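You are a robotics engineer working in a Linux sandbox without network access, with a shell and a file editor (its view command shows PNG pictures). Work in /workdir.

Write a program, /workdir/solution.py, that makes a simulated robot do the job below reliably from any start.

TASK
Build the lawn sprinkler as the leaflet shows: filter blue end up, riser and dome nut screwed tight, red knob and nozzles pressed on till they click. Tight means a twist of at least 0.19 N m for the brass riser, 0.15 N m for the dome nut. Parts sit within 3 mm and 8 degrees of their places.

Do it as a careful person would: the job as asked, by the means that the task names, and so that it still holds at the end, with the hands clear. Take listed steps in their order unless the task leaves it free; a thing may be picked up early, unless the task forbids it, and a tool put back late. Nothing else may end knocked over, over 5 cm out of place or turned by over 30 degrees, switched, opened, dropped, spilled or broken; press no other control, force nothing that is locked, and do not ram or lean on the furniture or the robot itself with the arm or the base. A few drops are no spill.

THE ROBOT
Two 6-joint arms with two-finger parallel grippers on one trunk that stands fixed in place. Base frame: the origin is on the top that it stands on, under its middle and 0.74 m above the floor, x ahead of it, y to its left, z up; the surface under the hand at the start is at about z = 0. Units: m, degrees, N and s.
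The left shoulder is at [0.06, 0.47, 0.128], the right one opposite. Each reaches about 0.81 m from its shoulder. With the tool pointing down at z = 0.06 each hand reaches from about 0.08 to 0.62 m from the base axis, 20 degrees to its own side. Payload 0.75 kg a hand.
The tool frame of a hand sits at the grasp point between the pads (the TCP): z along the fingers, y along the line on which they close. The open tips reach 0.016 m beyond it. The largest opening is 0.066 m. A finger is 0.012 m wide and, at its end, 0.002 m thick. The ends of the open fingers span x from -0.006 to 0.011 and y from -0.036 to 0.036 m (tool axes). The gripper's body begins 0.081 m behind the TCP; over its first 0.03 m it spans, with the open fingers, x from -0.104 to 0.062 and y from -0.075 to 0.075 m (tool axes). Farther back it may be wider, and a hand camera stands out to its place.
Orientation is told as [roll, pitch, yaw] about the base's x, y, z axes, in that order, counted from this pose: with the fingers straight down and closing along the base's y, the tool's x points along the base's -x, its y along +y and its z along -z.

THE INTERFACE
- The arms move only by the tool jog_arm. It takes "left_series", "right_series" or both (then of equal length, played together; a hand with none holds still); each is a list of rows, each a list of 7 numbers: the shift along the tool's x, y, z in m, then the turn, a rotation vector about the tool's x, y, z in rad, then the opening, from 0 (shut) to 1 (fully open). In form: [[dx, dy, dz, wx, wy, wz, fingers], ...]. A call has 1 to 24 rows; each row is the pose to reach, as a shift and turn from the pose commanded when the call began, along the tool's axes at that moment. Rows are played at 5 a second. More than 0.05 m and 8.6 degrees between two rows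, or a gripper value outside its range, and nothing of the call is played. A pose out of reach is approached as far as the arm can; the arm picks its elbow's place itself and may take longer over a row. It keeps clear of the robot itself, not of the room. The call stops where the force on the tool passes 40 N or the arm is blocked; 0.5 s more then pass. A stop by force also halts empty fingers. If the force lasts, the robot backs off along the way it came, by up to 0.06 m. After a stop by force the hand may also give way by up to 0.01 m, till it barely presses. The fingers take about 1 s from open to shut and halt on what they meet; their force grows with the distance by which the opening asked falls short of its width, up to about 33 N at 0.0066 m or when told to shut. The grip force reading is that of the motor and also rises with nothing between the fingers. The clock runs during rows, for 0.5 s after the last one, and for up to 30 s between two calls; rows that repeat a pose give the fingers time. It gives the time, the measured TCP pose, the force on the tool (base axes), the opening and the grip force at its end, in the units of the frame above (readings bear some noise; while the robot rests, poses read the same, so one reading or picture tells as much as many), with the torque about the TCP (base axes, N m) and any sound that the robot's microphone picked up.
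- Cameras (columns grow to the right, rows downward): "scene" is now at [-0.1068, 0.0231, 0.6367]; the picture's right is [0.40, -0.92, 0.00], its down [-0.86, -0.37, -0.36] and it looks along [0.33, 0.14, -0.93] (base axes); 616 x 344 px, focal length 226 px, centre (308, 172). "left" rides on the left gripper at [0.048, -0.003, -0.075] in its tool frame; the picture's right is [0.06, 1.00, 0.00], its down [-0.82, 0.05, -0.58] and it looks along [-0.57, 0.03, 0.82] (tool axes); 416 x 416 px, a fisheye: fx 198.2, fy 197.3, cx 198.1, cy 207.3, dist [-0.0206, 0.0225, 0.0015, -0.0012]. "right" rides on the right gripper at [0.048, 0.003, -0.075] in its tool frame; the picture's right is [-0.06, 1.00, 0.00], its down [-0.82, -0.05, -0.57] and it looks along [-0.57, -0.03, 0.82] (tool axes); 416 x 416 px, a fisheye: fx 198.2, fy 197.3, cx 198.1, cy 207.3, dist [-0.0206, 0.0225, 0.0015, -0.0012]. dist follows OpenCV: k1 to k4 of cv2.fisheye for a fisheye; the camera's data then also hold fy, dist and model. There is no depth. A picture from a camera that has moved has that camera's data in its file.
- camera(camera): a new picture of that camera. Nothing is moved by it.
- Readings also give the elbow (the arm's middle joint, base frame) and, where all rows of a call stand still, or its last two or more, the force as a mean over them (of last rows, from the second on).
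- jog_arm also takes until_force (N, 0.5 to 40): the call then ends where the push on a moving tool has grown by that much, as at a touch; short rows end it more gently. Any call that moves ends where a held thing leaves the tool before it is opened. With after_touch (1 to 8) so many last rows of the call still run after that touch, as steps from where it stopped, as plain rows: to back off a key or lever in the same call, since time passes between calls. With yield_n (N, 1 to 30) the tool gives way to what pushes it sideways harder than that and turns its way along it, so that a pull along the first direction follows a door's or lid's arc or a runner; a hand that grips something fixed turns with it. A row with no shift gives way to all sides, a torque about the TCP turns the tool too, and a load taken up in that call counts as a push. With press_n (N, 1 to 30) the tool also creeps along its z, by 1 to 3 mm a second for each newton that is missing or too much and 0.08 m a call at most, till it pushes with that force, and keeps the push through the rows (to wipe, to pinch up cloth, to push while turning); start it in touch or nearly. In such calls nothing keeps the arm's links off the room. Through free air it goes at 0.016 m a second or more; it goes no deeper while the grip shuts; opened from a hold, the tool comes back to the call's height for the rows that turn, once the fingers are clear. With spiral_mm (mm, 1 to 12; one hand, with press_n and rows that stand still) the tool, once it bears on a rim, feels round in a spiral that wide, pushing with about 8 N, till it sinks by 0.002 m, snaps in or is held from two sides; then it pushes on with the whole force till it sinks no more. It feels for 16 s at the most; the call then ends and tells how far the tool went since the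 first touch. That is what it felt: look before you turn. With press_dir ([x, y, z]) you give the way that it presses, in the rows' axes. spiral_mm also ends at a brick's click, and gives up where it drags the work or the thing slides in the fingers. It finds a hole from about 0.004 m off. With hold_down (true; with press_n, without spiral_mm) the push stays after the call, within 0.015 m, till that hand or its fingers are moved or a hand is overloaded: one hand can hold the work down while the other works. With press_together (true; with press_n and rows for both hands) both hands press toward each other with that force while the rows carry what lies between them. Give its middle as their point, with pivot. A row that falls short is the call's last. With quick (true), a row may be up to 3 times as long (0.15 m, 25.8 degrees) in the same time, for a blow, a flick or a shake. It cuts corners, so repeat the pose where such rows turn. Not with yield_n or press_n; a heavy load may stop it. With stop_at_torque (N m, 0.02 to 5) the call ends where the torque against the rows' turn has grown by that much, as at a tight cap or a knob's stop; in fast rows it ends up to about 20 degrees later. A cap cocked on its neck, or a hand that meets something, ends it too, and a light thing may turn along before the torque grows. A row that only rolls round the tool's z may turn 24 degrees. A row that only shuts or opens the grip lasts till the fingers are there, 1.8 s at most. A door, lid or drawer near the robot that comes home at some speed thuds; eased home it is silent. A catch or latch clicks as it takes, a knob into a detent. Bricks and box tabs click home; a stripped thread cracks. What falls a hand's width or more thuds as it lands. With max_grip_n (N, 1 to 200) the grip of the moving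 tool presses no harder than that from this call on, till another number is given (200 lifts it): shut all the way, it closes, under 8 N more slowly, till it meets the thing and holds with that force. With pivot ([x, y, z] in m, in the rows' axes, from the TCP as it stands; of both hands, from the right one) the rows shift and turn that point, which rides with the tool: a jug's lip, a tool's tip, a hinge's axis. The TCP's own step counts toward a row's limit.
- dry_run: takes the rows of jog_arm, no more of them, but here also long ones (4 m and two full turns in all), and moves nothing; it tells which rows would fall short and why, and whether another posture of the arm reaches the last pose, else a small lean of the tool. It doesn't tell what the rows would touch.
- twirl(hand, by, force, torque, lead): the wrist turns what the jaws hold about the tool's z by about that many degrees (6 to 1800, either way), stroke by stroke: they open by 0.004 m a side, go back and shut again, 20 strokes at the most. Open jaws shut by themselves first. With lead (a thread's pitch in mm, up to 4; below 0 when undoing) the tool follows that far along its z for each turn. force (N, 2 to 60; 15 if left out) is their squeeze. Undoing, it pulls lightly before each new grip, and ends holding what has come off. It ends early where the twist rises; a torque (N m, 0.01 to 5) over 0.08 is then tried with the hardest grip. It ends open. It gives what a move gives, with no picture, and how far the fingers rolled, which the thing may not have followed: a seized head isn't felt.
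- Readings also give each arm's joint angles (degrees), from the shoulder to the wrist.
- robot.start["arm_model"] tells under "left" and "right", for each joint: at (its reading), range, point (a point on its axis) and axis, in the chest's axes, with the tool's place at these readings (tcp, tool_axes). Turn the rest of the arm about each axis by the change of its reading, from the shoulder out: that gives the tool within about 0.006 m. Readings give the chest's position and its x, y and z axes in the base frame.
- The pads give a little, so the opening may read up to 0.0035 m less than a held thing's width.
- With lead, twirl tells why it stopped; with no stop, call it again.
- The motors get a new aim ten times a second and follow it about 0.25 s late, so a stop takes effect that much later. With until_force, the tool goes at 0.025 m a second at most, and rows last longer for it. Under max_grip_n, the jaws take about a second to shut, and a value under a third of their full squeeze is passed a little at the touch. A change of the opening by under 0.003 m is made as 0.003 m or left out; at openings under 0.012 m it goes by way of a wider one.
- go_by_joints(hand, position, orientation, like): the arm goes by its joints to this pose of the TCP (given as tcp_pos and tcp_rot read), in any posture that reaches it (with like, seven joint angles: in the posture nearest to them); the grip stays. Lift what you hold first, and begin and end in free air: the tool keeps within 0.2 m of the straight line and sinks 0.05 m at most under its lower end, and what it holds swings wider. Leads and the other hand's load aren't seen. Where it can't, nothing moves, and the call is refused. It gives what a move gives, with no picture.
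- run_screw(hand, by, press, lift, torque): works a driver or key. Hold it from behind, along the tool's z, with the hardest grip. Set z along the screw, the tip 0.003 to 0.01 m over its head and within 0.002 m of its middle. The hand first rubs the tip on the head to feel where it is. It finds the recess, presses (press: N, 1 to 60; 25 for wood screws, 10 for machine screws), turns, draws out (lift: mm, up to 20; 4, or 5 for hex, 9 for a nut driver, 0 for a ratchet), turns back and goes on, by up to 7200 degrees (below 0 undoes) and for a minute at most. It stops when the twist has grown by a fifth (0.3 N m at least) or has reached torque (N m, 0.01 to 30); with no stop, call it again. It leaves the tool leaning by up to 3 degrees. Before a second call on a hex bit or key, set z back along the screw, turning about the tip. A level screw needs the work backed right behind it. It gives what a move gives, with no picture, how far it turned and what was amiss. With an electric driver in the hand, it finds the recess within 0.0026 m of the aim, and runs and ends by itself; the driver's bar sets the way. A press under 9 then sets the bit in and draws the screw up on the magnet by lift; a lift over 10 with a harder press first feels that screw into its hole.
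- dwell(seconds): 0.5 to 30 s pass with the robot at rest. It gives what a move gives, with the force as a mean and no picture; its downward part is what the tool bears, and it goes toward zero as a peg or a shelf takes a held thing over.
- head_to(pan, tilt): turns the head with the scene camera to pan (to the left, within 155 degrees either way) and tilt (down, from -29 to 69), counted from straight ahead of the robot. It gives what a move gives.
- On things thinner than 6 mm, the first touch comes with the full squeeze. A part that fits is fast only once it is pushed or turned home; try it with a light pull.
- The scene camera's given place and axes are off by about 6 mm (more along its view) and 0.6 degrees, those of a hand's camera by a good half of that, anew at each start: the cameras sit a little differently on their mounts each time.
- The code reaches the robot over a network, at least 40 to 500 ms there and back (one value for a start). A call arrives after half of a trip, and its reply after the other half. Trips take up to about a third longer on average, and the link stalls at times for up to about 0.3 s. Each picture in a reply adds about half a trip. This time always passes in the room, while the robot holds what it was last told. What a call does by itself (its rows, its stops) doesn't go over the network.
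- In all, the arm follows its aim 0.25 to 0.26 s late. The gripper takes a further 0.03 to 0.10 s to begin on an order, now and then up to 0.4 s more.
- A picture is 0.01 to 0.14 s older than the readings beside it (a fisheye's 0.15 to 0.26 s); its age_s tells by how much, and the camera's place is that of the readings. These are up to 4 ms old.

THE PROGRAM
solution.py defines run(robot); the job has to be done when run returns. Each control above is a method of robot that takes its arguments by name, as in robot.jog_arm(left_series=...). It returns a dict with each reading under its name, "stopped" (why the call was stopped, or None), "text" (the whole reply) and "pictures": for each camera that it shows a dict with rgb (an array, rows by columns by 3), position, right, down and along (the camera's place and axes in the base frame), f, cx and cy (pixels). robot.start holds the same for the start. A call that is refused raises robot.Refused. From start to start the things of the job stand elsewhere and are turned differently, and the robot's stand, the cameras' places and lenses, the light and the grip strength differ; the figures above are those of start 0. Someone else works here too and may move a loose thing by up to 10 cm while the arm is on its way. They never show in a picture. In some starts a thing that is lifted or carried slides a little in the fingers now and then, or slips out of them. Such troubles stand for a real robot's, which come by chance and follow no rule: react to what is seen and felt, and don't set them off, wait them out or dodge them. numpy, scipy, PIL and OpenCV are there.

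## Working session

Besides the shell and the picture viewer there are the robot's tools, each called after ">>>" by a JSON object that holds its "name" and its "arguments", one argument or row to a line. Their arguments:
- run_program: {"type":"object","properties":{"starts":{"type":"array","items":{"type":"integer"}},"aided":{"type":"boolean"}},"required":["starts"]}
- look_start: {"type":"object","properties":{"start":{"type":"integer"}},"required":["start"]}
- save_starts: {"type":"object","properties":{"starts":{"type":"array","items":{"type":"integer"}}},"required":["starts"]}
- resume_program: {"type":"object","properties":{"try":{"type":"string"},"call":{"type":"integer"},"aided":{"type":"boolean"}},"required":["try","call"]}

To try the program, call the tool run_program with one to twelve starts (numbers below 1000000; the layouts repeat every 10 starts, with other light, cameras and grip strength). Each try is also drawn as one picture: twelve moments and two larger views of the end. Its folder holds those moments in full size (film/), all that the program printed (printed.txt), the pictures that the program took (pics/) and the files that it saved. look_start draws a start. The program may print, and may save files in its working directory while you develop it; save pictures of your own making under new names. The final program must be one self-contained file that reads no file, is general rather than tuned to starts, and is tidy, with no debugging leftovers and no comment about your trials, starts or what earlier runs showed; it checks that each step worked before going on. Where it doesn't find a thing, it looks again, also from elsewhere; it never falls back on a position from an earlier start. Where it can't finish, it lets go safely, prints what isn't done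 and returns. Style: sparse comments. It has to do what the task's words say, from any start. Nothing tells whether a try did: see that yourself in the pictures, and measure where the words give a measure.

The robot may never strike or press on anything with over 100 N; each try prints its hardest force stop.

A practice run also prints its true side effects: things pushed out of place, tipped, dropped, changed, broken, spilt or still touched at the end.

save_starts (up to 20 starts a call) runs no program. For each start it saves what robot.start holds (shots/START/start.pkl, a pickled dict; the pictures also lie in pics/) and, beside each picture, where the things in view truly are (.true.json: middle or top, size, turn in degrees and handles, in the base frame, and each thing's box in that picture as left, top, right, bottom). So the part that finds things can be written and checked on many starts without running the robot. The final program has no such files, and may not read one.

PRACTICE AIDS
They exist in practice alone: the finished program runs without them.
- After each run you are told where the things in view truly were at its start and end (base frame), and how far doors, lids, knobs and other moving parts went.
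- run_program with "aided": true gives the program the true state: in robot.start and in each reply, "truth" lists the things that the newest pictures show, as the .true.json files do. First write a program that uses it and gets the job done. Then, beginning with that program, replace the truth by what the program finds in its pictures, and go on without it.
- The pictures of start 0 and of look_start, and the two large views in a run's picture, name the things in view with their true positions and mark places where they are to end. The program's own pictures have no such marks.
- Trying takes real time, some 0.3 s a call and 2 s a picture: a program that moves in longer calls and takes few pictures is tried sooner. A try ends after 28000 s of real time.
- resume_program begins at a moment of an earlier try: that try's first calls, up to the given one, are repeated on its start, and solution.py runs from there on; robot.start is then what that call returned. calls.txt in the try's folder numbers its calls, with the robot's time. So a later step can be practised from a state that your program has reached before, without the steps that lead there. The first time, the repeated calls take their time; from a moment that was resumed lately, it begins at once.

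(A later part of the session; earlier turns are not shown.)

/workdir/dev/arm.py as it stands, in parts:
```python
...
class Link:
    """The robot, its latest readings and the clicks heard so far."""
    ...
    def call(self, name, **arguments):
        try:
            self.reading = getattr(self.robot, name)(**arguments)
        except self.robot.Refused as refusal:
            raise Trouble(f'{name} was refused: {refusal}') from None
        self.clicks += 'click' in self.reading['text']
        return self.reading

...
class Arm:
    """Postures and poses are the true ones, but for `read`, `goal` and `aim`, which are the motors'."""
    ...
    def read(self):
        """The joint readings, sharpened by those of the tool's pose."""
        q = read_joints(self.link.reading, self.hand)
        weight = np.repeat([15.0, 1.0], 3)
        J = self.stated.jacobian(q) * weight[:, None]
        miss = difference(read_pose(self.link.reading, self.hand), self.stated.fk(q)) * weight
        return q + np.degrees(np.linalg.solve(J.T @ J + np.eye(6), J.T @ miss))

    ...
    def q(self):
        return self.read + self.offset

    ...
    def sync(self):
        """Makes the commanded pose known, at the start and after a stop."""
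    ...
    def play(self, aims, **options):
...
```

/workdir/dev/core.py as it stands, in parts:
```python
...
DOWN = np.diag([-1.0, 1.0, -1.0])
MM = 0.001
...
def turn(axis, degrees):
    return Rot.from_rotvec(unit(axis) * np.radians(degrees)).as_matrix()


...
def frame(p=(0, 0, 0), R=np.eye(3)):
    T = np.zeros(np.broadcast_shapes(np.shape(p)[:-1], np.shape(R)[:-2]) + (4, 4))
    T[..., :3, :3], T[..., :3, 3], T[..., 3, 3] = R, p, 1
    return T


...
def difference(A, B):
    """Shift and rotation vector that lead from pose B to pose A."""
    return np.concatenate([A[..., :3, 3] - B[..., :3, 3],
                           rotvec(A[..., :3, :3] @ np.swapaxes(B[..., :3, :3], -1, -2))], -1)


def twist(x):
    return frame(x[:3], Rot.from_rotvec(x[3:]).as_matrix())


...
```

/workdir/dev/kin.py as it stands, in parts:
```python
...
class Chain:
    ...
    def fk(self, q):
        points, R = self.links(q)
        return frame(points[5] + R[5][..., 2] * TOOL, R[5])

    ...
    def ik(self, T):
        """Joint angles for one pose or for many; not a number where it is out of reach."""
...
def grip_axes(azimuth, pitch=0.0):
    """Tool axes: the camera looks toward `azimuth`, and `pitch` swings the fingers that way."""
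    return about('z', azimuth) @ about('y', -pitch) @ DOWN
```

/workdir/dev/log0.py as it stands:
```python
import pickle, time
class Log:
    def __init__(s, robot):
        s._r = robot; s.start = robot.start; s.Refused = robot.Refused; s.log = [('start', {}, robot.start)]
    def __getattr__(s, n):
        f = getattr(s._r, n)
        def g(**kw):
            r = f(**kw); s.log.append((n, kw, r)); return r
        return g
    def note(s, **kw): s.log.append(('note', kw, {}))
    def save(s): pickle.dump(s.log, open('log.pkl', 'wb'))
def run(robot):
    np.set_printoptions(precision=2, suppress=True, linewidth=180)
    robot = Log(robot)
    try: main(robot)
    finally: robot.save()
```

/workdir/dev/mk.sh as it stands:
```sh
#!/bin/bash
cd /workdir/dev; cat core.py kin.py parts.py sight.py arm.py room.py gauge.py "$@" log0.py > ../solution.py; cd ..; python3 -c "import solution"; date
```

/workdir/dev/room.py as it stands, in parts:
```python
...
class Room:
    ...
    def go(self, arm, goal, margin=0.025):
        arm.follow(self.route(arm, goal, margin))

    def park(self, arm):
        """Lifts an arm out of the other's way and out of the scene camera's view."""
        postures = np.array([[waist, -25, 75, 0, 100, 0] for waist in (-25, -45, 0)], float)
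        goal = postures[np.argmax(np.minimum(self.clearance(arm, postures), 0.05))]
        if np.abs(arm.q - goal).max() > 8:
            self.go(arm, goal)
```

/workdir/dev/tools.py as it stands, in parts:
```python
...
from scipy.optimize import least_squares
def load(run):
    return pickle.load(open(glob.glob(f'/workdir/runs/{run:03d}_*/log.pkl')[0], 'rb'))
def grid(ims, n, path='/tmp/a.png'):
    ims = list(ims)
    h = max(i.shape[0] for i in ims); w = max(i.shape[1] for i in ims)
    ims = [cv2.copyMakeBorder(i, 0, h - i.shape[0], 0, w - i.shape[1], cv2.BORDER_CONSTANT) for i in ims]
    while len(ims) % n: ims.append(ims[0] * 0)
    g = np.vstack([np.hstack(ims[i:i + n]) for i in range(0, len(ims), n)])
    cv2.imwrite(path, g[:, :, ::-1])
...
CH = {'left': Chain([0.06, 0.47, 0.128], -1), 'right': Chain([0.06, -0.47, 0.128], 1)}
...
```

>>> {"name": "run_program", "arguments": {
  "starts": [10],
  "aided": true
}}

```text
start 10: the program ran to its end; ended at 208 s after 117 calls; force stops 0; side effects: none; picture: runs/012_start10/film.png
truly, at the start (base frame, m): sprinkler foot middle [0.157, 0.073, 0.023], turned -90.0 degrees; water filter middle [0.09, -0.241, 0.018], turned -89.0 degrees; nylon bush middle [0.354, -0.164, 0.018], turned 108.0 degrees; nylon bush middle [0.339, -0.117, 0.018], turned 108.0 degrees; sprinkler rotor middle [0.313, 0.336, 0.016], turned -76.0 degrees; brass riser middle [0.03, -0.11, 0.013], turned -17.0 degrees; spray nozzle middle [0.278, 0.195, 0.008], turned -6.0 degrees; spray nozzle middle [0.196, 0.524, 0.008], turned 153.0 degrees; spray nozzle middle [0.201, 0.211, 0.008], turned 16.0 degrees; dome nut middle [0.346, 0.085, 0.012], turned -105.0 degrees; flow knob middle [0.216, -0.259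, 0.008], turned -132.0 degrees; parts board middle [0.338, -0.115, 0.01], turned 108.0 degrees
truly, at the end (base frame, m): sprinkler foot middle [0.157, 0.073, 0.023], turned -90.0 degrees; water filter middle [0.09, -0.241, 0.018], turned -89.0 degrees; brass riser middle [0.03, -0.11, 0.013], turned -17.0 degrees; spray nozzle middle [0.196, 0.524, 0.008], turned 153.0 degrees; spray nozzle middle [0.201, 0.211, 0.008], turned 16.0 degrees
54 -3.77] [-0.16  0.09 -0.89] 0.37 3
left [ 42.  -0. 136.  78.  52. -99.] True [ 0.    0.73 -0.39  0.76 -1.4  -4.18] [-0.39  0.31 -0.92] 0.6 4
left [ 67.   2. 113.   1.  64.  52.] True [ 0.    0.54 -0.08  0.77 -1.48 -3.83] [-0.27  0.06 -0.78] 0.79 5
left [ 65.  41.  56.   6. 113. 127.] True [ 0.    1.19 -0.59  0.77 -1.44 -3.79] [-0.27  0.03 -0.93] 43.61 6
left [  62.   40.   62.   24.  110. -132.] True [-0.    0.61 -0.05  0.84 -1.45 -3.78] [-0.22  0.11 -0.91] 40.84 7
left [ 64. -11. 135.  23.  28. -60.] True [-0.    0.53  0.01  0.84 -1.48 -3.83] [-0.28  0.13 -0.95] 38.52 8
left [  70.  -26.  151.   71.   23. -156.] True [-0.    0.57 -0.07  0.8  -1.45 -3.88] [-0.34  0.15 -0.92] 36.55 9
left [  68.   38.   60.   20.  111. -107.] True [-0.    0.4   0.01  0.78 -1.43 -3.82] [-0.33  0.19 -0.93] 34.9 10
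[-0.02  0.02  0.2 ] [ 0.    0.01 -0.29] [0.16 0.09] -90.73629507317364
settle 3 [-0.2  -0.01  0.2 ] [-0.43 -0.09  0.08]
settle 7 [-0.53  0.68 -0.98] [ 0.18  0.02 -0.18]
settle 7 [ 0.1  -0.24  0.  ] [ 0.19  0.09 -0.01]
settle 7 [-0.4  -0.58 -1.81] [-0.   -0.07 -0.18]
[[-0.06  0.32 -0.38  0.08 -0.01  0.2 ]
 [-0.07  0.18 -0.25 -0.26  0.12 -0.2 ]]
right high False [0. 0. 0. 0. 0. 0.] [ 3.61  4.02 -3.13] 0.34 1 0.8
right high True [ 0.01  0.8   0.7  -2.61 -2.51 -0.46] [ 3.57  3.99 -3.16] 0.53 2 1.6
right [ 66.  49.  39.  38.  98. -90.] True [ 0.01 -0.31  0.89 -3.4  -1.09  0.78] [ 3.33  4.06 -3.2 ] 0.61 3
right [ 69.  18.  99.  58.  30. -79.] True [ 0.01  0.36  0.1  -3.12 -0.7   0.23] [ 3.08  4.35 -3.19] 0.86 4
right [ 60.  54.  36.  29. 102.  80.] True [ 0.01  0.5  -0.02 -3.25 -0.77  0.34] [ 3.27  4.16 -3.15] 0.85 5
right [58. 21. 99. 58. 55. 96.] True [ 0.01  0.51 -0.02 -3.25 -0.79  0.33] [ 3.3   4.16 -3.21] 0.84 6
right [70. 49. 39. 13. 86. 34.] True [ 0.01  0.5  -0.01 -3.24 -0.79  0.34] [ 3.28  4.15 -3.2 ] 0.82 7
right [69. 21. 92. 20. 37. 18.] True [ 0.01  0.52 -0.02 -3.22 -0.78  0.32] [ 3.36  4.1  -3.19] 56.38 8
right [ 65.  12. 113.  61.  25.  47.] True [ 0.01  0.59 -0.04 -3.06 -0.82  0.36] [ 3.3   3.99 -3.14] 71.18 9
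right [ 57.  15. 109.  69.  30.  52.] True [ 0.01  0.51  0.01 -3.14 -0.84  0.33] [ 3.38  4.06 -3.18] 67.95 10
[-0.4   0.09  0.32] [-0.01  0.    1.96] [0.17 0.09] -91.71857390919945
settle 7 [-0.59 -0.31 -1.06] [-0.1   0.34  0.06]
settle 7 [ 0.83  0.21 -0.38] [-0.14  0.   -0.35]
settle 7 [-0.66  0.05 -0.12] [ 0.14  0.15 -0.04]
settle 7 [0.45 0.47 0.42] [ 0.   -0.04 -0.  ]
[[-0.05  0.1  -0.09  0.15 -0.04  0.25]
 [-0.06 -0.03 -0.04 -0.43 -0.18 -0.44]]
```

```bash
cd /workdir; python3 - <<'E'
import sys; sys.path.insert(0,'/workdir/dev')
from tools import *
L=load(12)
class FL: pass
def arm_of(h):
    l=FL(); l.reading=L[0][2]; return Arm(l,h)
A={h:arm_of(h) for h in CH}
aim={}
idx=[i for i,e in enumerate(L) if e[0]=='note' and e[1]['tag']=='cal']
for i,(n,kw,r) in enumerate(L):
    if n=='go_by_joints': aim[kw['hand']]=np.delete(kw['like'],2)
    if n=='jog_arm':
        h=[k for k in kw if 'series' in k][0][:-7]; a=A[h]
        row=np.array(kw[h+'_series'][-1]); T=a.stated.fk(aim[h])@twist(row[:6]); new=a.stated.ik(T)
        a.link.reading=r; q=a.read
        if any(0<i-j<22 for j in idx[:1]) or any(0<i-j<10 for j in idx[1:]): print(i,h[0],len(kw[h+'_series']),'daim',new-aim[h],'dq',q-prev,'lag',new-q)
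        aim[h]=new; prev=q
E
```

```text
56 l 4 daim [ 0.03 -2.01 -1.17  0.61  1.42  0.67] dq [-0.04 -0.52 -1.25  0.19  1.46  0.95] lag [-0.18 -1.77 -1.17  0.37  0.48  0.03]
57 l 3 daim [ 0.25  1.6  -0.13  0.03  0.12 -0.86] dq [-0.01  0.06 -0.09  0.1   0.   -0.75] lag [ 0.08 -0.23 -1.21  0.31  0.59 -0.08]
58 l 3 daim [ 0.2   0.15 -0.05 -0.33  0.11  0.71] dq [ 0.07  0.55 -0.57 -0.09  0.68  0.56] lag [ 0.22 -0.62 -0.69  0.06  0.03  0.07]
59 l 3 daim [-0.89 -1.32  0.77 -0.35  0.38 -0.87] dq [-0.41  0.03  0.16 -0.32  0.3  -0.31] lag [-0.26 -1.97 -0.08  0.04  0.11 -0.49]
60 l 3 daim [-0.07 -0.11  0.01  0.34 -0.43 -0.19] dq [-0.01 -0.07  0.19  0.04 -0.43 -0.47] lag [-0.32 -2.01 -0.27  0.34  0.11 -0.21]
61 l 3 daim [-0.05 -0.03 -0.96  0.01  0.37  0.16] dq [-0.01 -0.13 -0.56  0.09  0.16 -0.01] lag [-0.36 -1.9  -0.67  0.26  0.31 -0.04]
62 l 3 daim [-0.05  1.44  0.91 -0.24  0.05  0.41] dq [-0.    0.02  0.63 -0.2  -0.16  0.21] lag [-0.41 -0.48 -0.39  0.21  0.52  0.16]
63 l 3 daim [-0.    0.05 -0.72 -0.02  0.19  0.07] dq [-0.12  0.    0.04  0.01  0.39  0.01] lag [-0.29 -0.44 -1.14  0.18  0.31  0.22]
64 l 3 daim [ 0.44  0.05 -0.26  0.21 -0.35  0.04] dq [-0.01 -0.01 -0.21  0.16 -0.19  0.16] lag [ 0.16 -0.38 -1.19  0.23  0.15  0.1 ]
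65 l 3 daim [ 0.06  0.04 -0.04  0.03 -0.01  0.06] dq [-0.    0.06 -0.32  0.07  0.04  0.01] lag [ 0.22 -0.4  -0.91  0.19  0.1   0.15]
66 l 3 daim [-0.    0.14  1.22 -0.34 -0.8  -0.68] dq [ 0.03  0.39  0.08 -0.24 -0.42 -0.22] lag [ 0.18 -0.66  0.23  0.09 -0.28 -0.3 ]
67 l 3 daim [ 0.03 -1.53  0.19 -0.04 -0.21 -0.08] dq [ 0.02 -0.04  0.37 -0.1  -0.51 -0.09] lag [ 0.19 -2.14  0.06  0.14  0.02 -0.3 ]
68 l 3 daim [ 0.02 -0.32  0.38 -0.   -0.08 -0.  ] dq [ 0.   -0.47  0.62 -0.01 -0.13 -0.07] lag [ 0.2  -2.   -0.19  0.15  0.07 -0.22]
69 l 3 daim [ 0.01  1.48 -0.89  0.05  0.32  0.28] dq [ 0.04 -0.01  0.04 -0.12 -0.14 -0.08] lag [ 0.18 -0.5  -1.12  0.32  0.54  0.14]
70 l 3 daim [-0.57  0.25 -0.37  0.3   0.38  0.15] dq [-0.08  0.01 -0.    0.3   0.08  0.05] lag [-0.32 -0.26 -1.49  0.32  0.83  0.24]
71 l 3 daim [-0.01  0.08 -0.06 -0.    0.03  0.  ] dq [-0.01  0.02 -0.03 -0.    0.02 -0.  ] lag [-0.32 -0.2  -1.52  0.32  0.84  0.25]
72 l 3 daim [-0.01  0.09 -0.15  0.01  0.07  0.02] dq [-0.01  0.01 -0.02 -0.   -0.01 -0.  ] lag [-0.32 -0.12 -1.65  0.32  0.91  0.27]
73 l 3 daim [ 0.61  0.72 -1.1   0.11  0.31  0.26] dq [ 0.01  0.69 -0.89  0.31  0.19  0.23] lag [ 0.28 -0.09 -1.86  0.12  1.03  0.29]
74 l 3 daim [ 0.01  0.05 -0.03  0.05  0.09  0.06] dq [ 0.19  0.48 -0.93 -0.03  0.91  0.11] lag [ 0.1  -0.52 -0.97  0.2   0.21  0.24]
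75 l 3 daim [-0.5  -1.8   1.18 -0.26 -0.73 -0.51] dq [-0.01 -0.49  0.59 -0.26 -0.57 -0.05] lag [-0.39 -1.83 -0.38  0.2   0.05 -0.22]
76 l 3 daim [-0.03  1.61 -0.14 -0.03 -0.08 -0.06] dq [-0.04  0.04 -0.02 -0.04 -0.06 -0.17] lag [-0.38 -0.26 -0.51  0.2   0.03 -0.1 ]
115 r 4 daim [-0.08 -2.26 -0.6  -2.7   0.83  3.11] dq [-0.03 -0.92 -0.55 -2.42  0.79  2.98] lag [-0.19 -1.71 -1.09 -0.25 -0.04  0.55]
116 r 3 daim [ 0.16 -0.12 -0.12 -0.26 -0.23  0.16] dq [ 0.01 -0.05 -0.2  -0.61 -0.12  0.52] lag [-0.04 -1.78 -1.01  0.1  -0.14  0.19]
117 r 3 daim [ 0.3  -0.07 -0.06 -0.25  0.03  0.33] dq [ 0.1  -0.54 -0.01  0.02  0.04  0.3 ] lag [ 0.17 -1.3  -1.06 -0.16 -0.15  0.22]
118 r 3 daim [-0.46  1.4   0.88  0.79 -0.04 -1.3 ] dq [-0.1   0.61  0.01  0.61 -0.06 -1.49] lag [-0.2  -0.51 -0.18  0.02 -0.13  0.41]
119 r 3 daim [ 0.11 -1.19  0.07 -0.58  0.02  0.78] dq [-0.03 -0.14  0.21 -0.45 -0.26  0.97] lag [-0.05 -1.55 -0.32 -0.12  0.14  0.22]
120 r 3 daim [ 0.25  0.02 -0.93  0.37  0.1  -0.56] dq [ 0.03 -0.07 -0.02  0.29  0.11 -0.65] lag [ 0.17 -1.46 -1.23 -0.04  0.13  0.31]
121 r 3 daim [ 0.05  0.99 -0.11 -0.3   0.14  0.57] dq [ 0.06 -0.03 -0.16 -0.25 -0.08  0.48] lag [ 0.15 -0.44 -1.18 -0.09  0.36  0.4 ]
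122 r 3 daim [-0.71  0.58 -0.94 -0.48  0.36  0.34] dq [-0.26  0.71 -0.96 -0.16  0.61  0.02] lag [-0.3  -0.57 -1.16 -0.42  0.11  0.71]
123 r 3 daim [-0.08 -1.07  0.35 -0.27 -0.39  0.27] dq [-0.02 -0.   -0.07 -0.63 -0.51  0.69] lag [-0.36 -1.64 -0.74 -0.06  0.24  0.29]
```

```bash
cd /workdir/dev; cat > e9.py <<'E'
def main(robot):
    link = Link(robot)
    arms = [Arm(link, h) for h in ('left', 'right')]
    room = Room(arms)
    for a in arms: a.sync()
    for a in arms:
        room.go(a, np.array([a.q[0], -10, 68, 0, 105, a.q[5]]))
        room.park(a)
    a = arms[0]
    q0 = a.chain.ik(frame([0.35, 0.15, 0.13], grip_axes(-20, 0)))
    room.go(a, q0)
    base = a.aim.copy()
    def gbj(aim):
        T = a.stated.fk(aim); a.aim = aim
        link.call('go_by_joints', hand=a.hand, position=T[:3, 3].tolist(), orientation=Rot.from_matrix(T[:3, :3] @ DOWN).as_euler('xyz', degrees=True).tolist(), like=np.insert(aim, 2, 0).tolist())
    seq = list(range(1, 9)) + list(range(7, -9, -1)) + list(range(-7, 1))
    for name, d in (('q1', [.1, 0, 0, 0, 0, 0]), ('q235', [0, .15, -.2, 0, .15, 0]), ('q46', [0, 0, 0, .12, 0, .15]), ('q23', [0, .2, .15, 0, 0, 0])):
        for mode in ('jog', 'gbj'):
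            if mode == 'gbj' and name in ('q1', 'q23'): continue
            gbj(base)
            for k in seq:
                aim = base + k * np.array(d)
                if mode == 'jog': a.play([aim] * 3)
                else: gbj(aim)
                robot.note(tag=name + mode, aim=aim, q=a.read, t=link.reading['time_s'])
E
./mk.sh e9.py
```

```text
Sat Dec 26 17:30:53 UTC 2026
```

>>> {"name": "run_program", "arguments": {
  "starts": [10],
  "aided": true
}}

```text
start 10: the program ran to its end; ended at 224 s after 205 calls; force stops 0; side effects: none; picture: runs/013_start10/film.png
truly, at the start (base frame, m): sprinkler foot middle [0.157, 0.073, 0.023], turned -90.0 degrees; water filter middle [0.09, -0.241, 0.018], turned -89.0 degrees; nylon bush middle [0.354, -0.164, 0.018], turned 108.0 degrees; nylon bush middle [0.339, -0.117, 0.018], turned 108.0 degrees; sprinkler rotor middle [0.313, 0.336, 0.016], turned -76.0 degrees; brass riser middle [0.03, -0.11, 0.013], turned -17.0 degrees; spray nozzle middle [0.278, 0.195, 0.008], turned -6.0 degrees; spray nozzle middle [0.196, 0.524, 0.008], turned 153.0 degrees; spray nozzle middle [0.201, 0.211, 0.008], turned 16.0 degrees; dome nut middle [0.346, 0.085, 0.012], turned -105.0 degrees; flow knob middle [0.216, -0.259, 0.008], turned -132.0 degrees; parts board middle [0.338, -0.115, 0.01], turned 108.0 degrees
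truly, at the end (base frame, m): sprinkler foot middle [0.157, 0.073, 0.023], turned -90.0 degrees; water filter middle [0.09, -0.241, 0.018], turned -89.0 degrees; nylon bush middle [0.354, -0.164, 0.018], turned 108.0 degrees; nylon bush middle [0.339, -0.117, 0.018], turned 108.0 degrees; sprinkler rotor middle [0.313, 0.336, 0.016], turned -76.0 degrees; brass riser middle [0.03, -0.11, 0.013], turned -17.0 degrees; spray nozzle middle [0.278, 0.195, 0.008], turned -6.0 degrees; spray nozzle middle [0.196, 0.524, 0.008], turned 153.0 degrees; spray nozzle middle [0.201, 0.211, 0.008], turned 16.0 degrees; dome nut middle [0.346, 0.085, 0.012], turned -105.0 degrees; flow knob middle [0.216, -0.259, 0.008], turned -132.0 degrees; parts board middle [0.338, -0.115, 0.01], turned 108.0 degrees
```

```bash
cd /workdir; cat >> dev/tools.py <<'E'
def plot(series, w=420, h=300, title=''):
    im = np.full((h, w, 3), 255, np.uint8); allv = np.concatenate([np.asarray(s) for s in series]); lo, hi = allv.min() - 1e-3, allv.max() + 1e-3
    for s, c in zip(series, [(200, 0, 0), (0, 0, 220), (0, 150, 0), (150, 0, 150), (0, 0, 0), (200, 150, 0)]):
        P = np.column_stack([10 + np.arange(len(s)) * (w - 20) / (len(s) - 1), h - 10 - (np.asarray(s) - lo) / (hi - lo) * (h - 35)]).astype(np.int32)
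        cv2.polylines(im, [P], False, c, 1, cv2.LINE_AA)
        for p in P: cv2.circle(im, tuple(map(int, p)), 2, c, -1)
    cv2.putText(im, f'{title} range {hi - lo:.2f}', (5, 15), 0, 0.5, (0, 0, 0)); return im
E
python3 - <<'E'
import sys; sys.path.insert(0,'/workdir/dev')
from tools import *
L=load(13); N=[e[1] for e in L if e[0]=='note']
ims=[]
for tag,js in (('q1jog',[0]),('q235jog',[1,2,4]),('q235gbj',[1,2,4]),('q46jog',[3,5]),('q46gbj',[3,5]),('q23jog',[1,2,4])):
    M=[n for n in N if n['tag']==tag]
    for j in js: ims.append(plot([[n['aim'][j] for n in M],[n['q'][j] for n in M]],380,230,f'{tag} q{j+1}'))
grid(ims,4)
E
```

```text
(no output)
```

View /tmp/a.png

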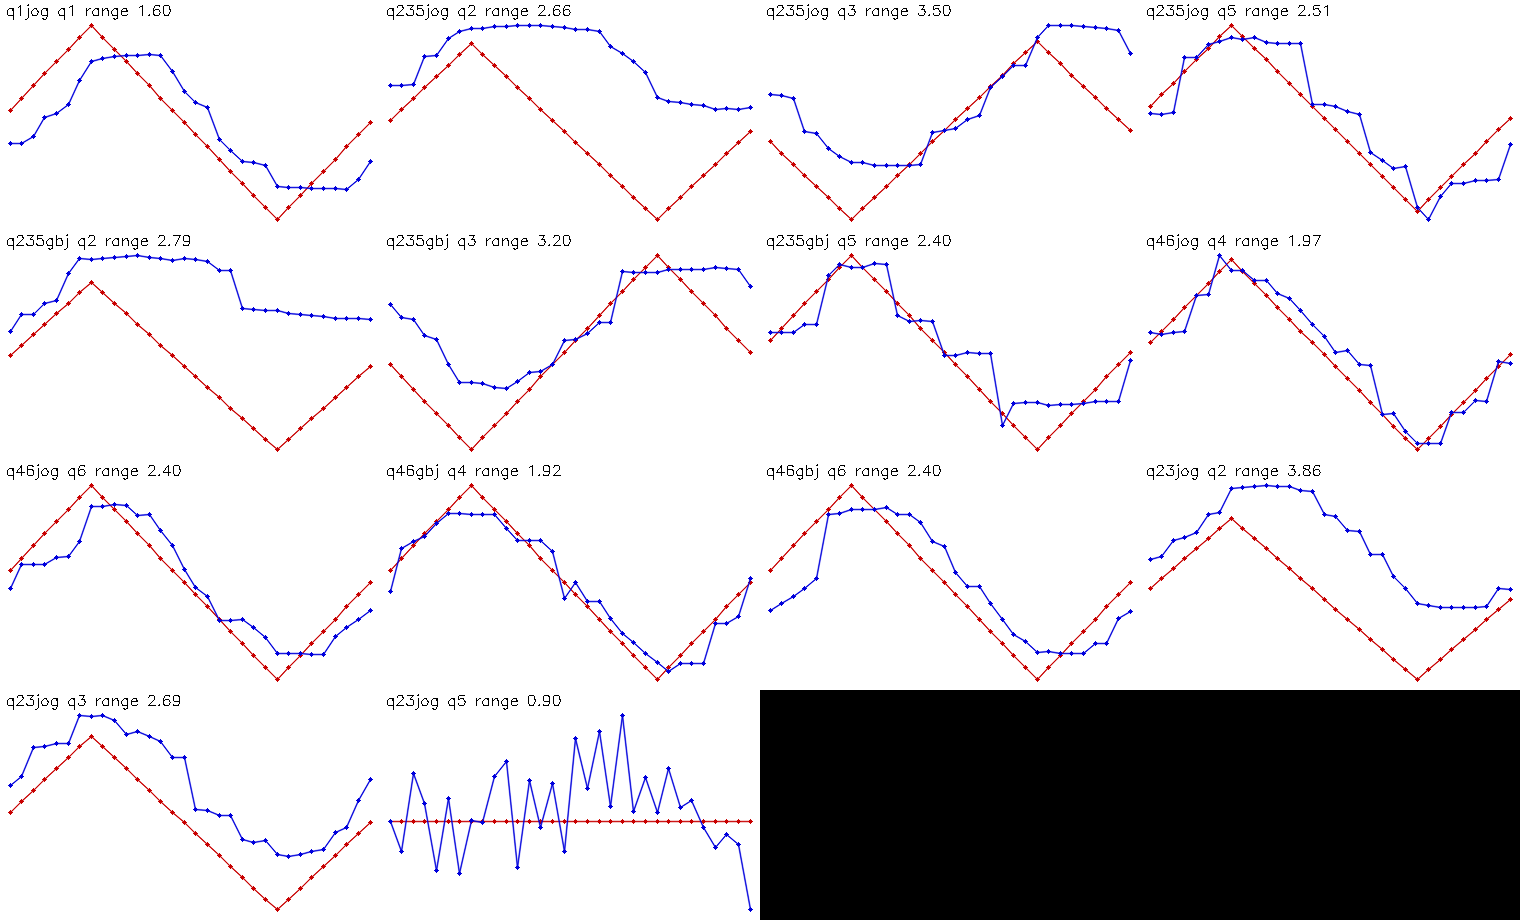

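```bash
cd /workdir; python3 - <<'E'
import sys; sys.path.insert(0,'/workdir/dev')
from tools import *
L=load(13); N=[e[1] for e in L if e[0]=='note']
ims=[]
for tag in ('q1jog','q46jog','q46gbj','q23jog'):
    M=[n for n in N if n['tag']==tag]
    for j in range(6): ims.append(plot([[n['aim'][j]-n['q'][j] for n in M]],280,200,f'{tag} lag{j+1}'))
grid(ims,6)
for e in L[-9:]:
    if e[0]!='note': print(e[2]['time_s'],e[2]['left_joint angles'],e[2]['left_tcp_pos'],e[2]['left_tcp_rot'],e[2]['right_joint angles'],e[2]['right_tcp_pos'])
L=load(9)
k=0
for e in L[7:60]:
    if e[0]=='jog_arm': print(e[0],np.array(e[1]['right_series'][-1])[:3]*1000,e[2]['right_joint angles'],e[2]['right_tcp_pos']); k+=1
    if k>10: break
E
```

```text
220.8 [48.0, 15.5, 0.0, 87.2, 0.1, 76.3, 27.9] [0.3501, 0.1474, 0.1355] [-0.6, -0.8, -20.0] [-25.4, -25.6, 0.0, 75.6, 0.2, 99.8, -0.7] [0.2902, -0.5786, 0.4441]
222.0 [48.0, 15.5, 0.0, 87.3, 0.4, 76.4, 27.9] [0.3491, 0.1472, 0.135] [-0.7, -0.6, -19.9] [-25.4, -25.6, 0.0, 75.6, 0.2, 99.8, -0.7] [0.2902, -0.5786, 0.4441]
223.2 [48.0, 15.9, 0.0, 87.6, 0.2, 76.3, 28.0] [0.3483, 0.1486, 0.1305] [-0.3, -0.1, -19.9] [-25.4, -25.6, 0.0, 75.6, 0.2, 99.8, -0.7] [0.2902, -0.5786, 0.4441]
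224.4 [48.0, 15.9, 0.0, 87.9, 0.2, 76.0, 28.0] [0.3481, 0.1489, 0.129] [-0.3, -0.1, -19.9] [-25.4, -25.6, 0.0, 75.6, 0.2, 99.8, -0.7] [0.2902, -0.5786, 0.4441]
jog_arm [0.06 0.   3.  ] [38.2, 22.5, 0.0, 96.2, 0.1, 60.6, -1.5] [0.4024, -0.2003, 0.0388]
jog_arm [0.06 0.   3.  ] [38.2, 22.8, 0.0, 96.4, 0.1, 60.0, -1.5] [0.4025, -0.1999, 0.0354]
jog_arm [0.06 0.   3.  ] [38.2, 23.1, 0.0, 96.6, 0.1, 59.5, -1.5] [0.4023, -0.2, 0.0326]
jog_arm [0.06 0.   3.  ] [38.2, 23.2, 0.0, 96.9, 0.1, 59.1, -1.5] [0.4019, -0.2002, 0.0302]
jog_arm [0.06 0.   3.  ] [38.2, 23.4, 0.0, 97.2, 0.1, 58.5, -1.5] [0.4015, -0.2003, 0.0271]
jog_arm [0.06 0.   3.  ] [38.3, 23.8, 0.0, 97.2, 0.1, 58.2, -1.5] [0.4018, -0.2003, 0.0242]
jog_arm [0.06 0.   3.  ] [38.3, 24.2, 0.0, 97.3, 0.1, 57.9, -1.5] [0.4022, -0.2003, 0.0212]
jog_arm [0.06 0.   3.  ] [38.3, 24.5, 0.0, 97.4, 0.1, 57.4, -1.5] [0.4022, -0.1996, 0.0184]
jog_arm [0.06 0.   3.  ] [38.3, 24.7, 0.0, 97.5, 0.1, 56.9, -1.5] [0.4023, -0.1998, 0.0163]
jog_arm [0.06 0.   3.  ] [38.3, 24.7, 0.0, 97.6, 0.1, 56.8, -1.5] [0.4022, -0.1997, 0.0156]
jog_arm [0.06 0.   3.  ] [38.3, 24.7, 0.0, 97.7, 0.1, 56.7, -1.5] [0.4022, -0.1998, 0.0156]
```

View /tmp/a.png

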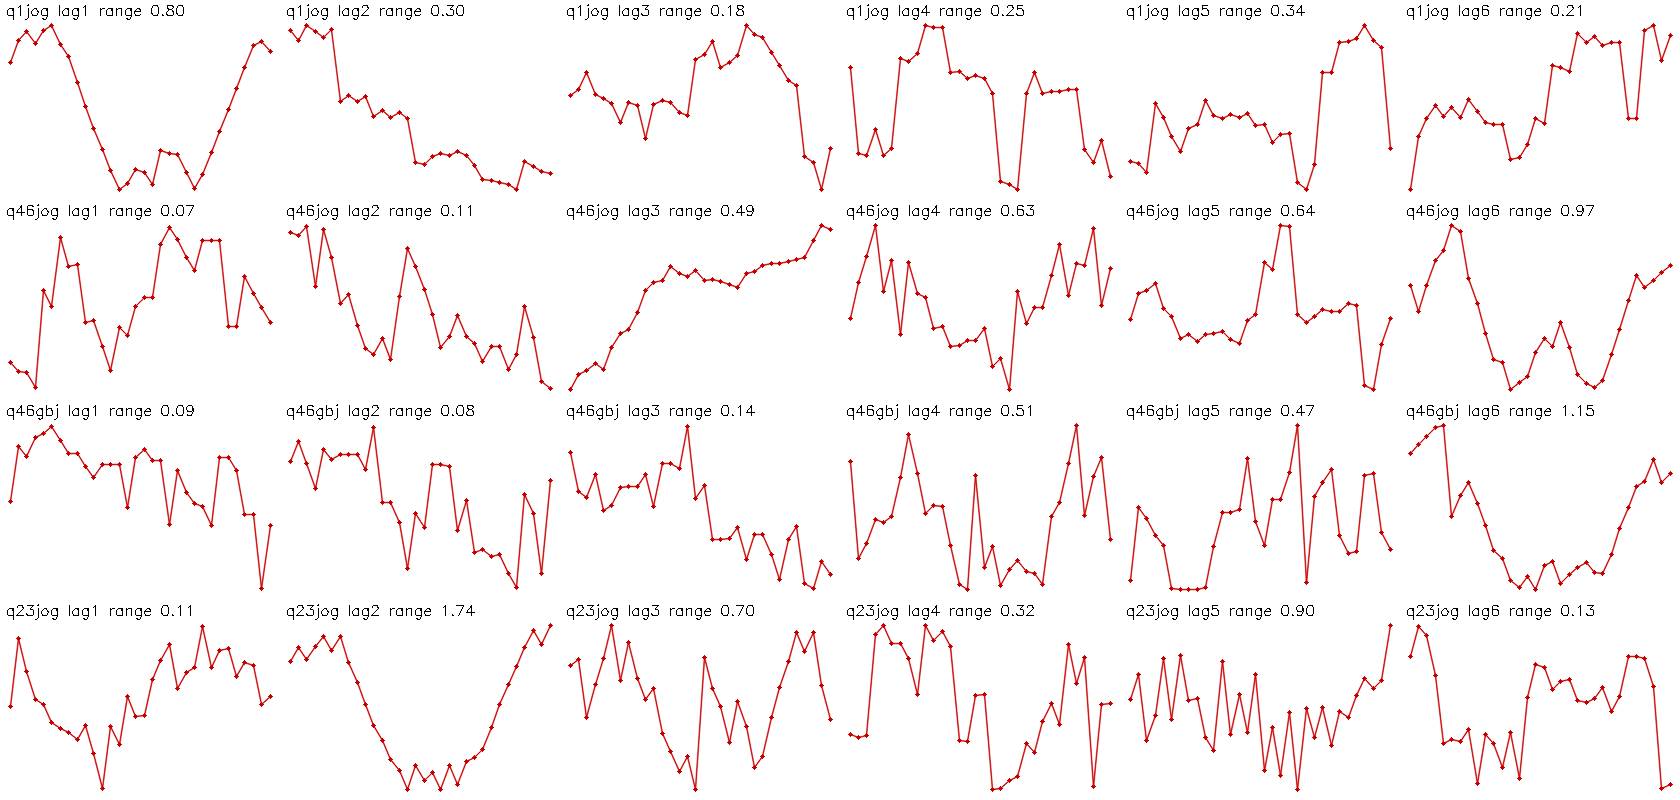

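```bash
cd /workdir; python3 - <<'E'
import sys; sys.path.insert(0,'/workdir/dev')
from tools import *
L=load(13); N=[e[1] for e in L if e[0]=='note']
ims=[]; ch=CH['left']
for tag in ('q1jog','q235jog','q235gbj','q46jog','q23jog'):
    M=[n for n in N if n['tag']==tag]
    T0=ch.fk(M[0]['aim']); Rz=turn(Z,-48)
    def c(q):
        d=difference(ch.fk(q),T0); return np.r_[d[:3]@Rz*1000,np.degrees(d[3:]@Rz)]
    A=np.array([c(n['aim']) for n in M]); B=np.array([c(n['q']) for n in M])
    for j in range(6): ims.append(plot([A[:,j],B[:,j]],280,200,f'{tag} {"radial tang z rr pitch yaw".split()[j]}'))
grid(ims,6)
E
```

```text
(no output)
```

View /tmp/a.png

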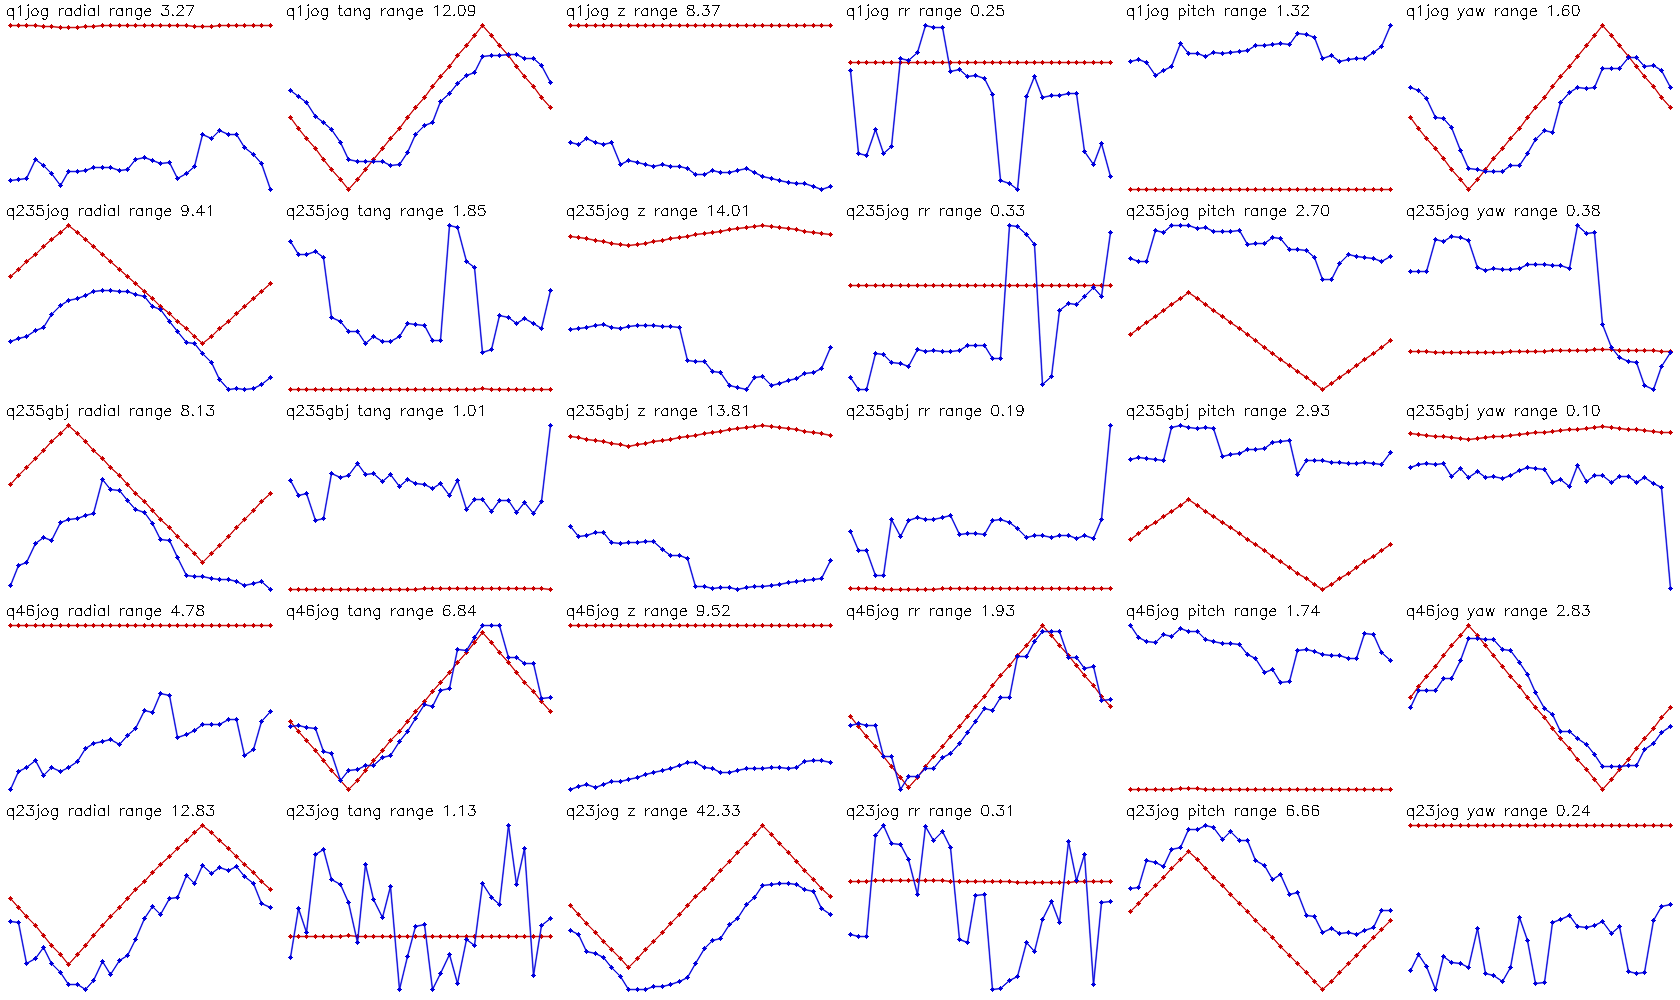

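```bash
cd /workdir/dev; python3 - <<'E'
s=open('e9.py').read()
s=s[:s.index("    seq = list")]+'''    def rel(tag, row, n, reps=1):
        for k in range(n):
            r = np.array(row, float) * np.repeat([MM, np.pi / 180], 3)
            link.call('jog_arm', left_series=[[*r.tolist(), 1]] * reps)
            a.aim = a.stated.ik(a.stated.fk(a.aim) @ twist(r))
            robot.note(tag=tag, aim=a.aim, q=a.read, t=link.reading['time_s'])
    rel('hold', [0] * 6, 10)
    rel('z', [0, 0, 0.7, 0, 0, 0], 24)
    rel('x', [0.5, 0, 0, 0, 0, 0], 24)
    rel('pitch', [0, 0, 0, 0, 0.1, 0], 24)
    rel('x3', [-0.5, 0, 0, 0, 0, 0], 24, 3)
    for k in range(8):
        link.call('dwell', seconds=0.5); robot.note(tag='dwell', aim=a.aim, q=a.read)
'''
open('e9.py','w').write(s)
E
./mk.sh e9.py
```

```text
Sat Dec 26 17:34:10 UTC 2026
```

>>> {"name": "run_program", "arguments": {
  "starts": [10,16],
  "aided": true
}}

```text
start 10: the program ran to its end; ended at 119 s after 121 calls; force stops 0; side effects: none; picture: runs/014_start10/film.png
truly, at the start (base frame, m): sprinkler foot middle [0.157, 0.073, 0.023], turned -90.0 degrees; water filter middle [0.09, -0.241, 0.018], turned -89.0 degrees; nylon bush middle [0.354, -0.164, 0.018], turned 108.0 degrees; nylon bush middle [0.339, -0.117, 0.018], turned 108.0 degrees; sprinkler rotor middle [0.313, 0.336, 0.016], turned -76.0 degrees; brass riser middle [0.03, -0.11, 0.013], turned -17.0 degrees; spray nozzle middle [0.278, 0.195, 0.008], turned -6.0 degrees; spray nozzle middle [0.196, 0.524, 0.008], turned 153.0 degrees; spray nozzle middle [0.201, 0.211, 0.008], turned 16.0 degrees; dome nut middle [0.346, 0.085, 0.012], turned -105.0 degrees; flow knob middle [0.216, -0.259, 0.008], turned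 -132.0 degrees; parts board middle [0.338, -0.115, 0.01], turned 108.0 degrees
truly, at the end (base frame, m): sprinkler foot middle [0.157, 0.073, 0.023], turned -90.0 degrees; water filter middle [0.09, -0.241, 0.018], turned -89.0 degrees; nylon bush middle [0.354, -0.164, 0.018], turned 108.0 degrees; nylon bush middle [0.339, -0.117, 0.018], turned 108.0 degrees; sprinkler rotor middle [0.313, 0.336, 0.016], turned -76.0 degrees; brass riser middle [0.03, -0.11, 0.013], turned -17.0 degrees; spray nozzle middle [0.278, 0.195, 0.008], turned -6.0 degrees; spray nozzle middle [0.196, 0.524, 0.008], turned 153.0 degrees; spray nozzle middle [0.201, 0.211, 0.008], turned 16.0 degrees; dome nut middle [0.346, 0.085, 0.012], turned -105.0 degrees; flow knob middle [0.216, -0.259, 0.008], turned -132.0 degrees; parts board middle [0.338, -0.115, 0.01], turned 108.0 degrees

start 16: the program ran to its end; ended at 142 s after 121 calls; force stops 0; side effects: none; picture: runs/014_start16/film.png
truly, at the start (base frame, m): sprinkler foot middle [0.191, 0.141, 0.023], turned -138.0 degrees; water filter middle [0.287, 0.236, 0.018], turned 124.0 degrees; nylon bush middle [0.398, 0.469, 0.018], turned -112.0 degrees; nylon bush middle [0.38, 0.423, 0.018], turned -112.0 degrees; sprinkler rotor middle [0.028, -0.174, 0.016], turned 146.0 degrees; brass riser middle [0.141, 0.334, 0.013], turned -4.0 degrees; spray nozzle middle [0.037, 0.165, 0.008], turned -126.0 degrees; spray nozzle middle [-0.019, 0.211, 0.008], turned 99.0 degrees; spray nozzle middle [0.093, -0.022, 0.008], turned -139.0 degrees; dome nut middle [0.191, 0.42, 0.012], turned -55.0 degrees; flow knob middle [0.442, 0.353, 0.008], turned 166.0 degrees; parts board middle [0.379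, 0.421, 0.01], turned -112.0 degrees; leaflet middle [0.525, 0.07, 0.133], turned -151.0 degrees
truly, at the end (base frame, m): sprinkler foot middle [0.191, 0.141, 0.023], turned -138.0 degrees; water filter middle [0.287, 0.236, 0.018], turned 124.0 degrees; nylon bush middle [0.398, 0.469, 0.018], turned -112.0 degrees; nylon bush middle [0.38, 0.423, 0.018], turned -112.0 degrees; sprinkler rotor middle [0.028, -0.174, 0.016], turned 146.0 degrees; brass riser middle [0.141, 0.334, 0.013], turned -4.0 degrees; spray nozzle middle [0.037, 0.165, 0.008], turned -126.0 degrees; spray nozzle middle [-0.019, 0.211, 0.008], turned 99.0 degrees; spray nozzle middle [0.093, -0.022, 0.008], turned -139.0 degrees; dome nut middle [0.191, 0.42, 0.012], turned -55.0 degrees; flow knob middle [0.442, 0.353, 0.008], turned 166.0 degrees; leaflet middle [0.525, 0.07, 0.133], turned -151.0 degrees; parts board middle [0.379, 0.421, 0.01], turned -112.0 degrees
```

```bash
cd /workdir; python3 - <<'E'
import sys; sys.path.insert(0,'/workdir/dev')
from tools import *
ims=[]
for run in (14,15):
    L=load(run); N=[e[1] for e in L if e[0]=='note']
    for tag in ('hold','z','x','pitch','x3'):
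        M=[n for n in N if n['tag']==tag]
        if run==15 and tag in('hold','x3'): continue
        for j in range(6): ims.append(plot([[n['aim'][j] for n in M],[n['q'][j] for n in M]],280,140,f'{run} {tag} q{j+1}'))
grid(ims,6)
E
```

```text
Traceback (most recent call last):
  File "<stdin>", line 5, in <module>
  File "/workdir/dev/tools.py", line 5, in load
    return pickle.load(open(glob.glob(f'/workdir/runs/{run:03d}_*/log.pkl')[0], 'rb'))
                            ~~~~~~~~~~~~~~~~~~~~~~~~~~~~~~~~~~~~~~~~~~~~~~~^^^
IndexError: list index out of range
```

View /tmp/a.png

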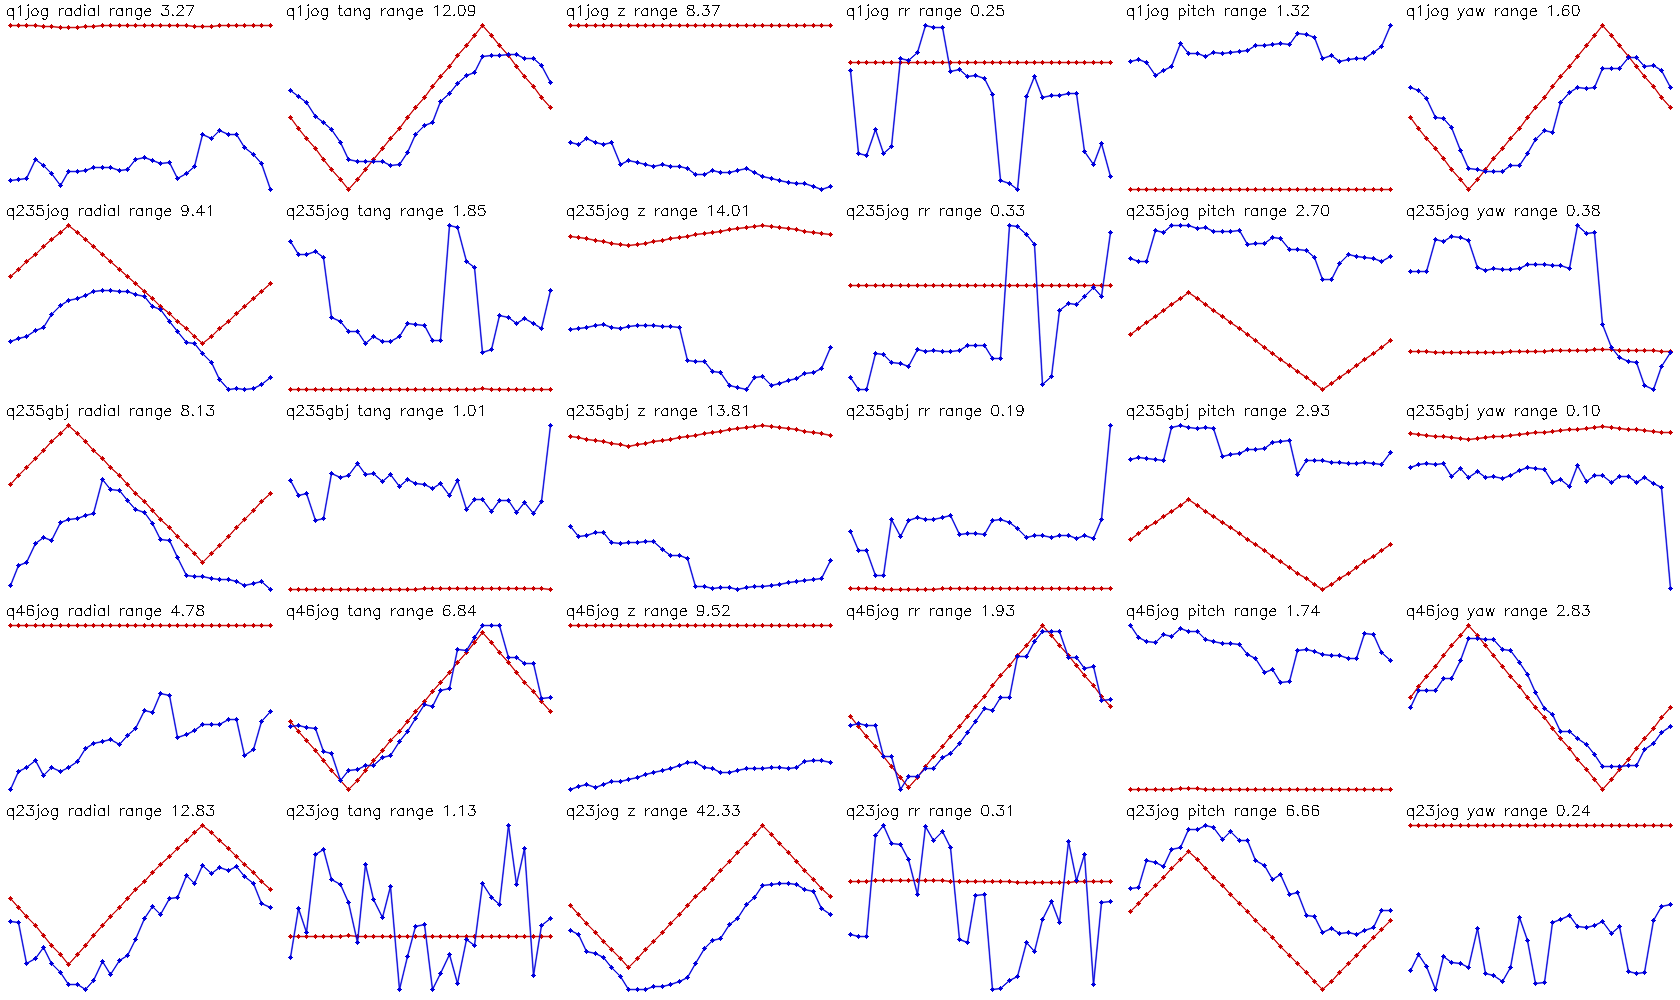

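```bash
cd /workdir; sed -i "s|def load(run):|def load(run, s='*'):|; s|{run:03d}_\*/log.pkl|{run:03d}_start{s}/log.pkl|" dev/tools.py; python3 - <<'E'
import sys; sys.path.insert(0,'/workdir/dev')
from tools import *
ims=[]
for run in (10,16):
    L=load(14,run); N=[e[1] for e in L if e[0]=='note']
    for tag in ('hold','z','x','pitch','x3'):
        M=[n for n in N if n['tag']==tag]
        if run==16 and tag in('hold','x3'): continue
        for j in range(6): ims.append(plot([[n['aim'][j] for n in M],[n['q'][j] for n in M]],250,130,f'{run} {tag} q{j+1}'))
grid(ims,6)
E
```

```text
(no output)
```

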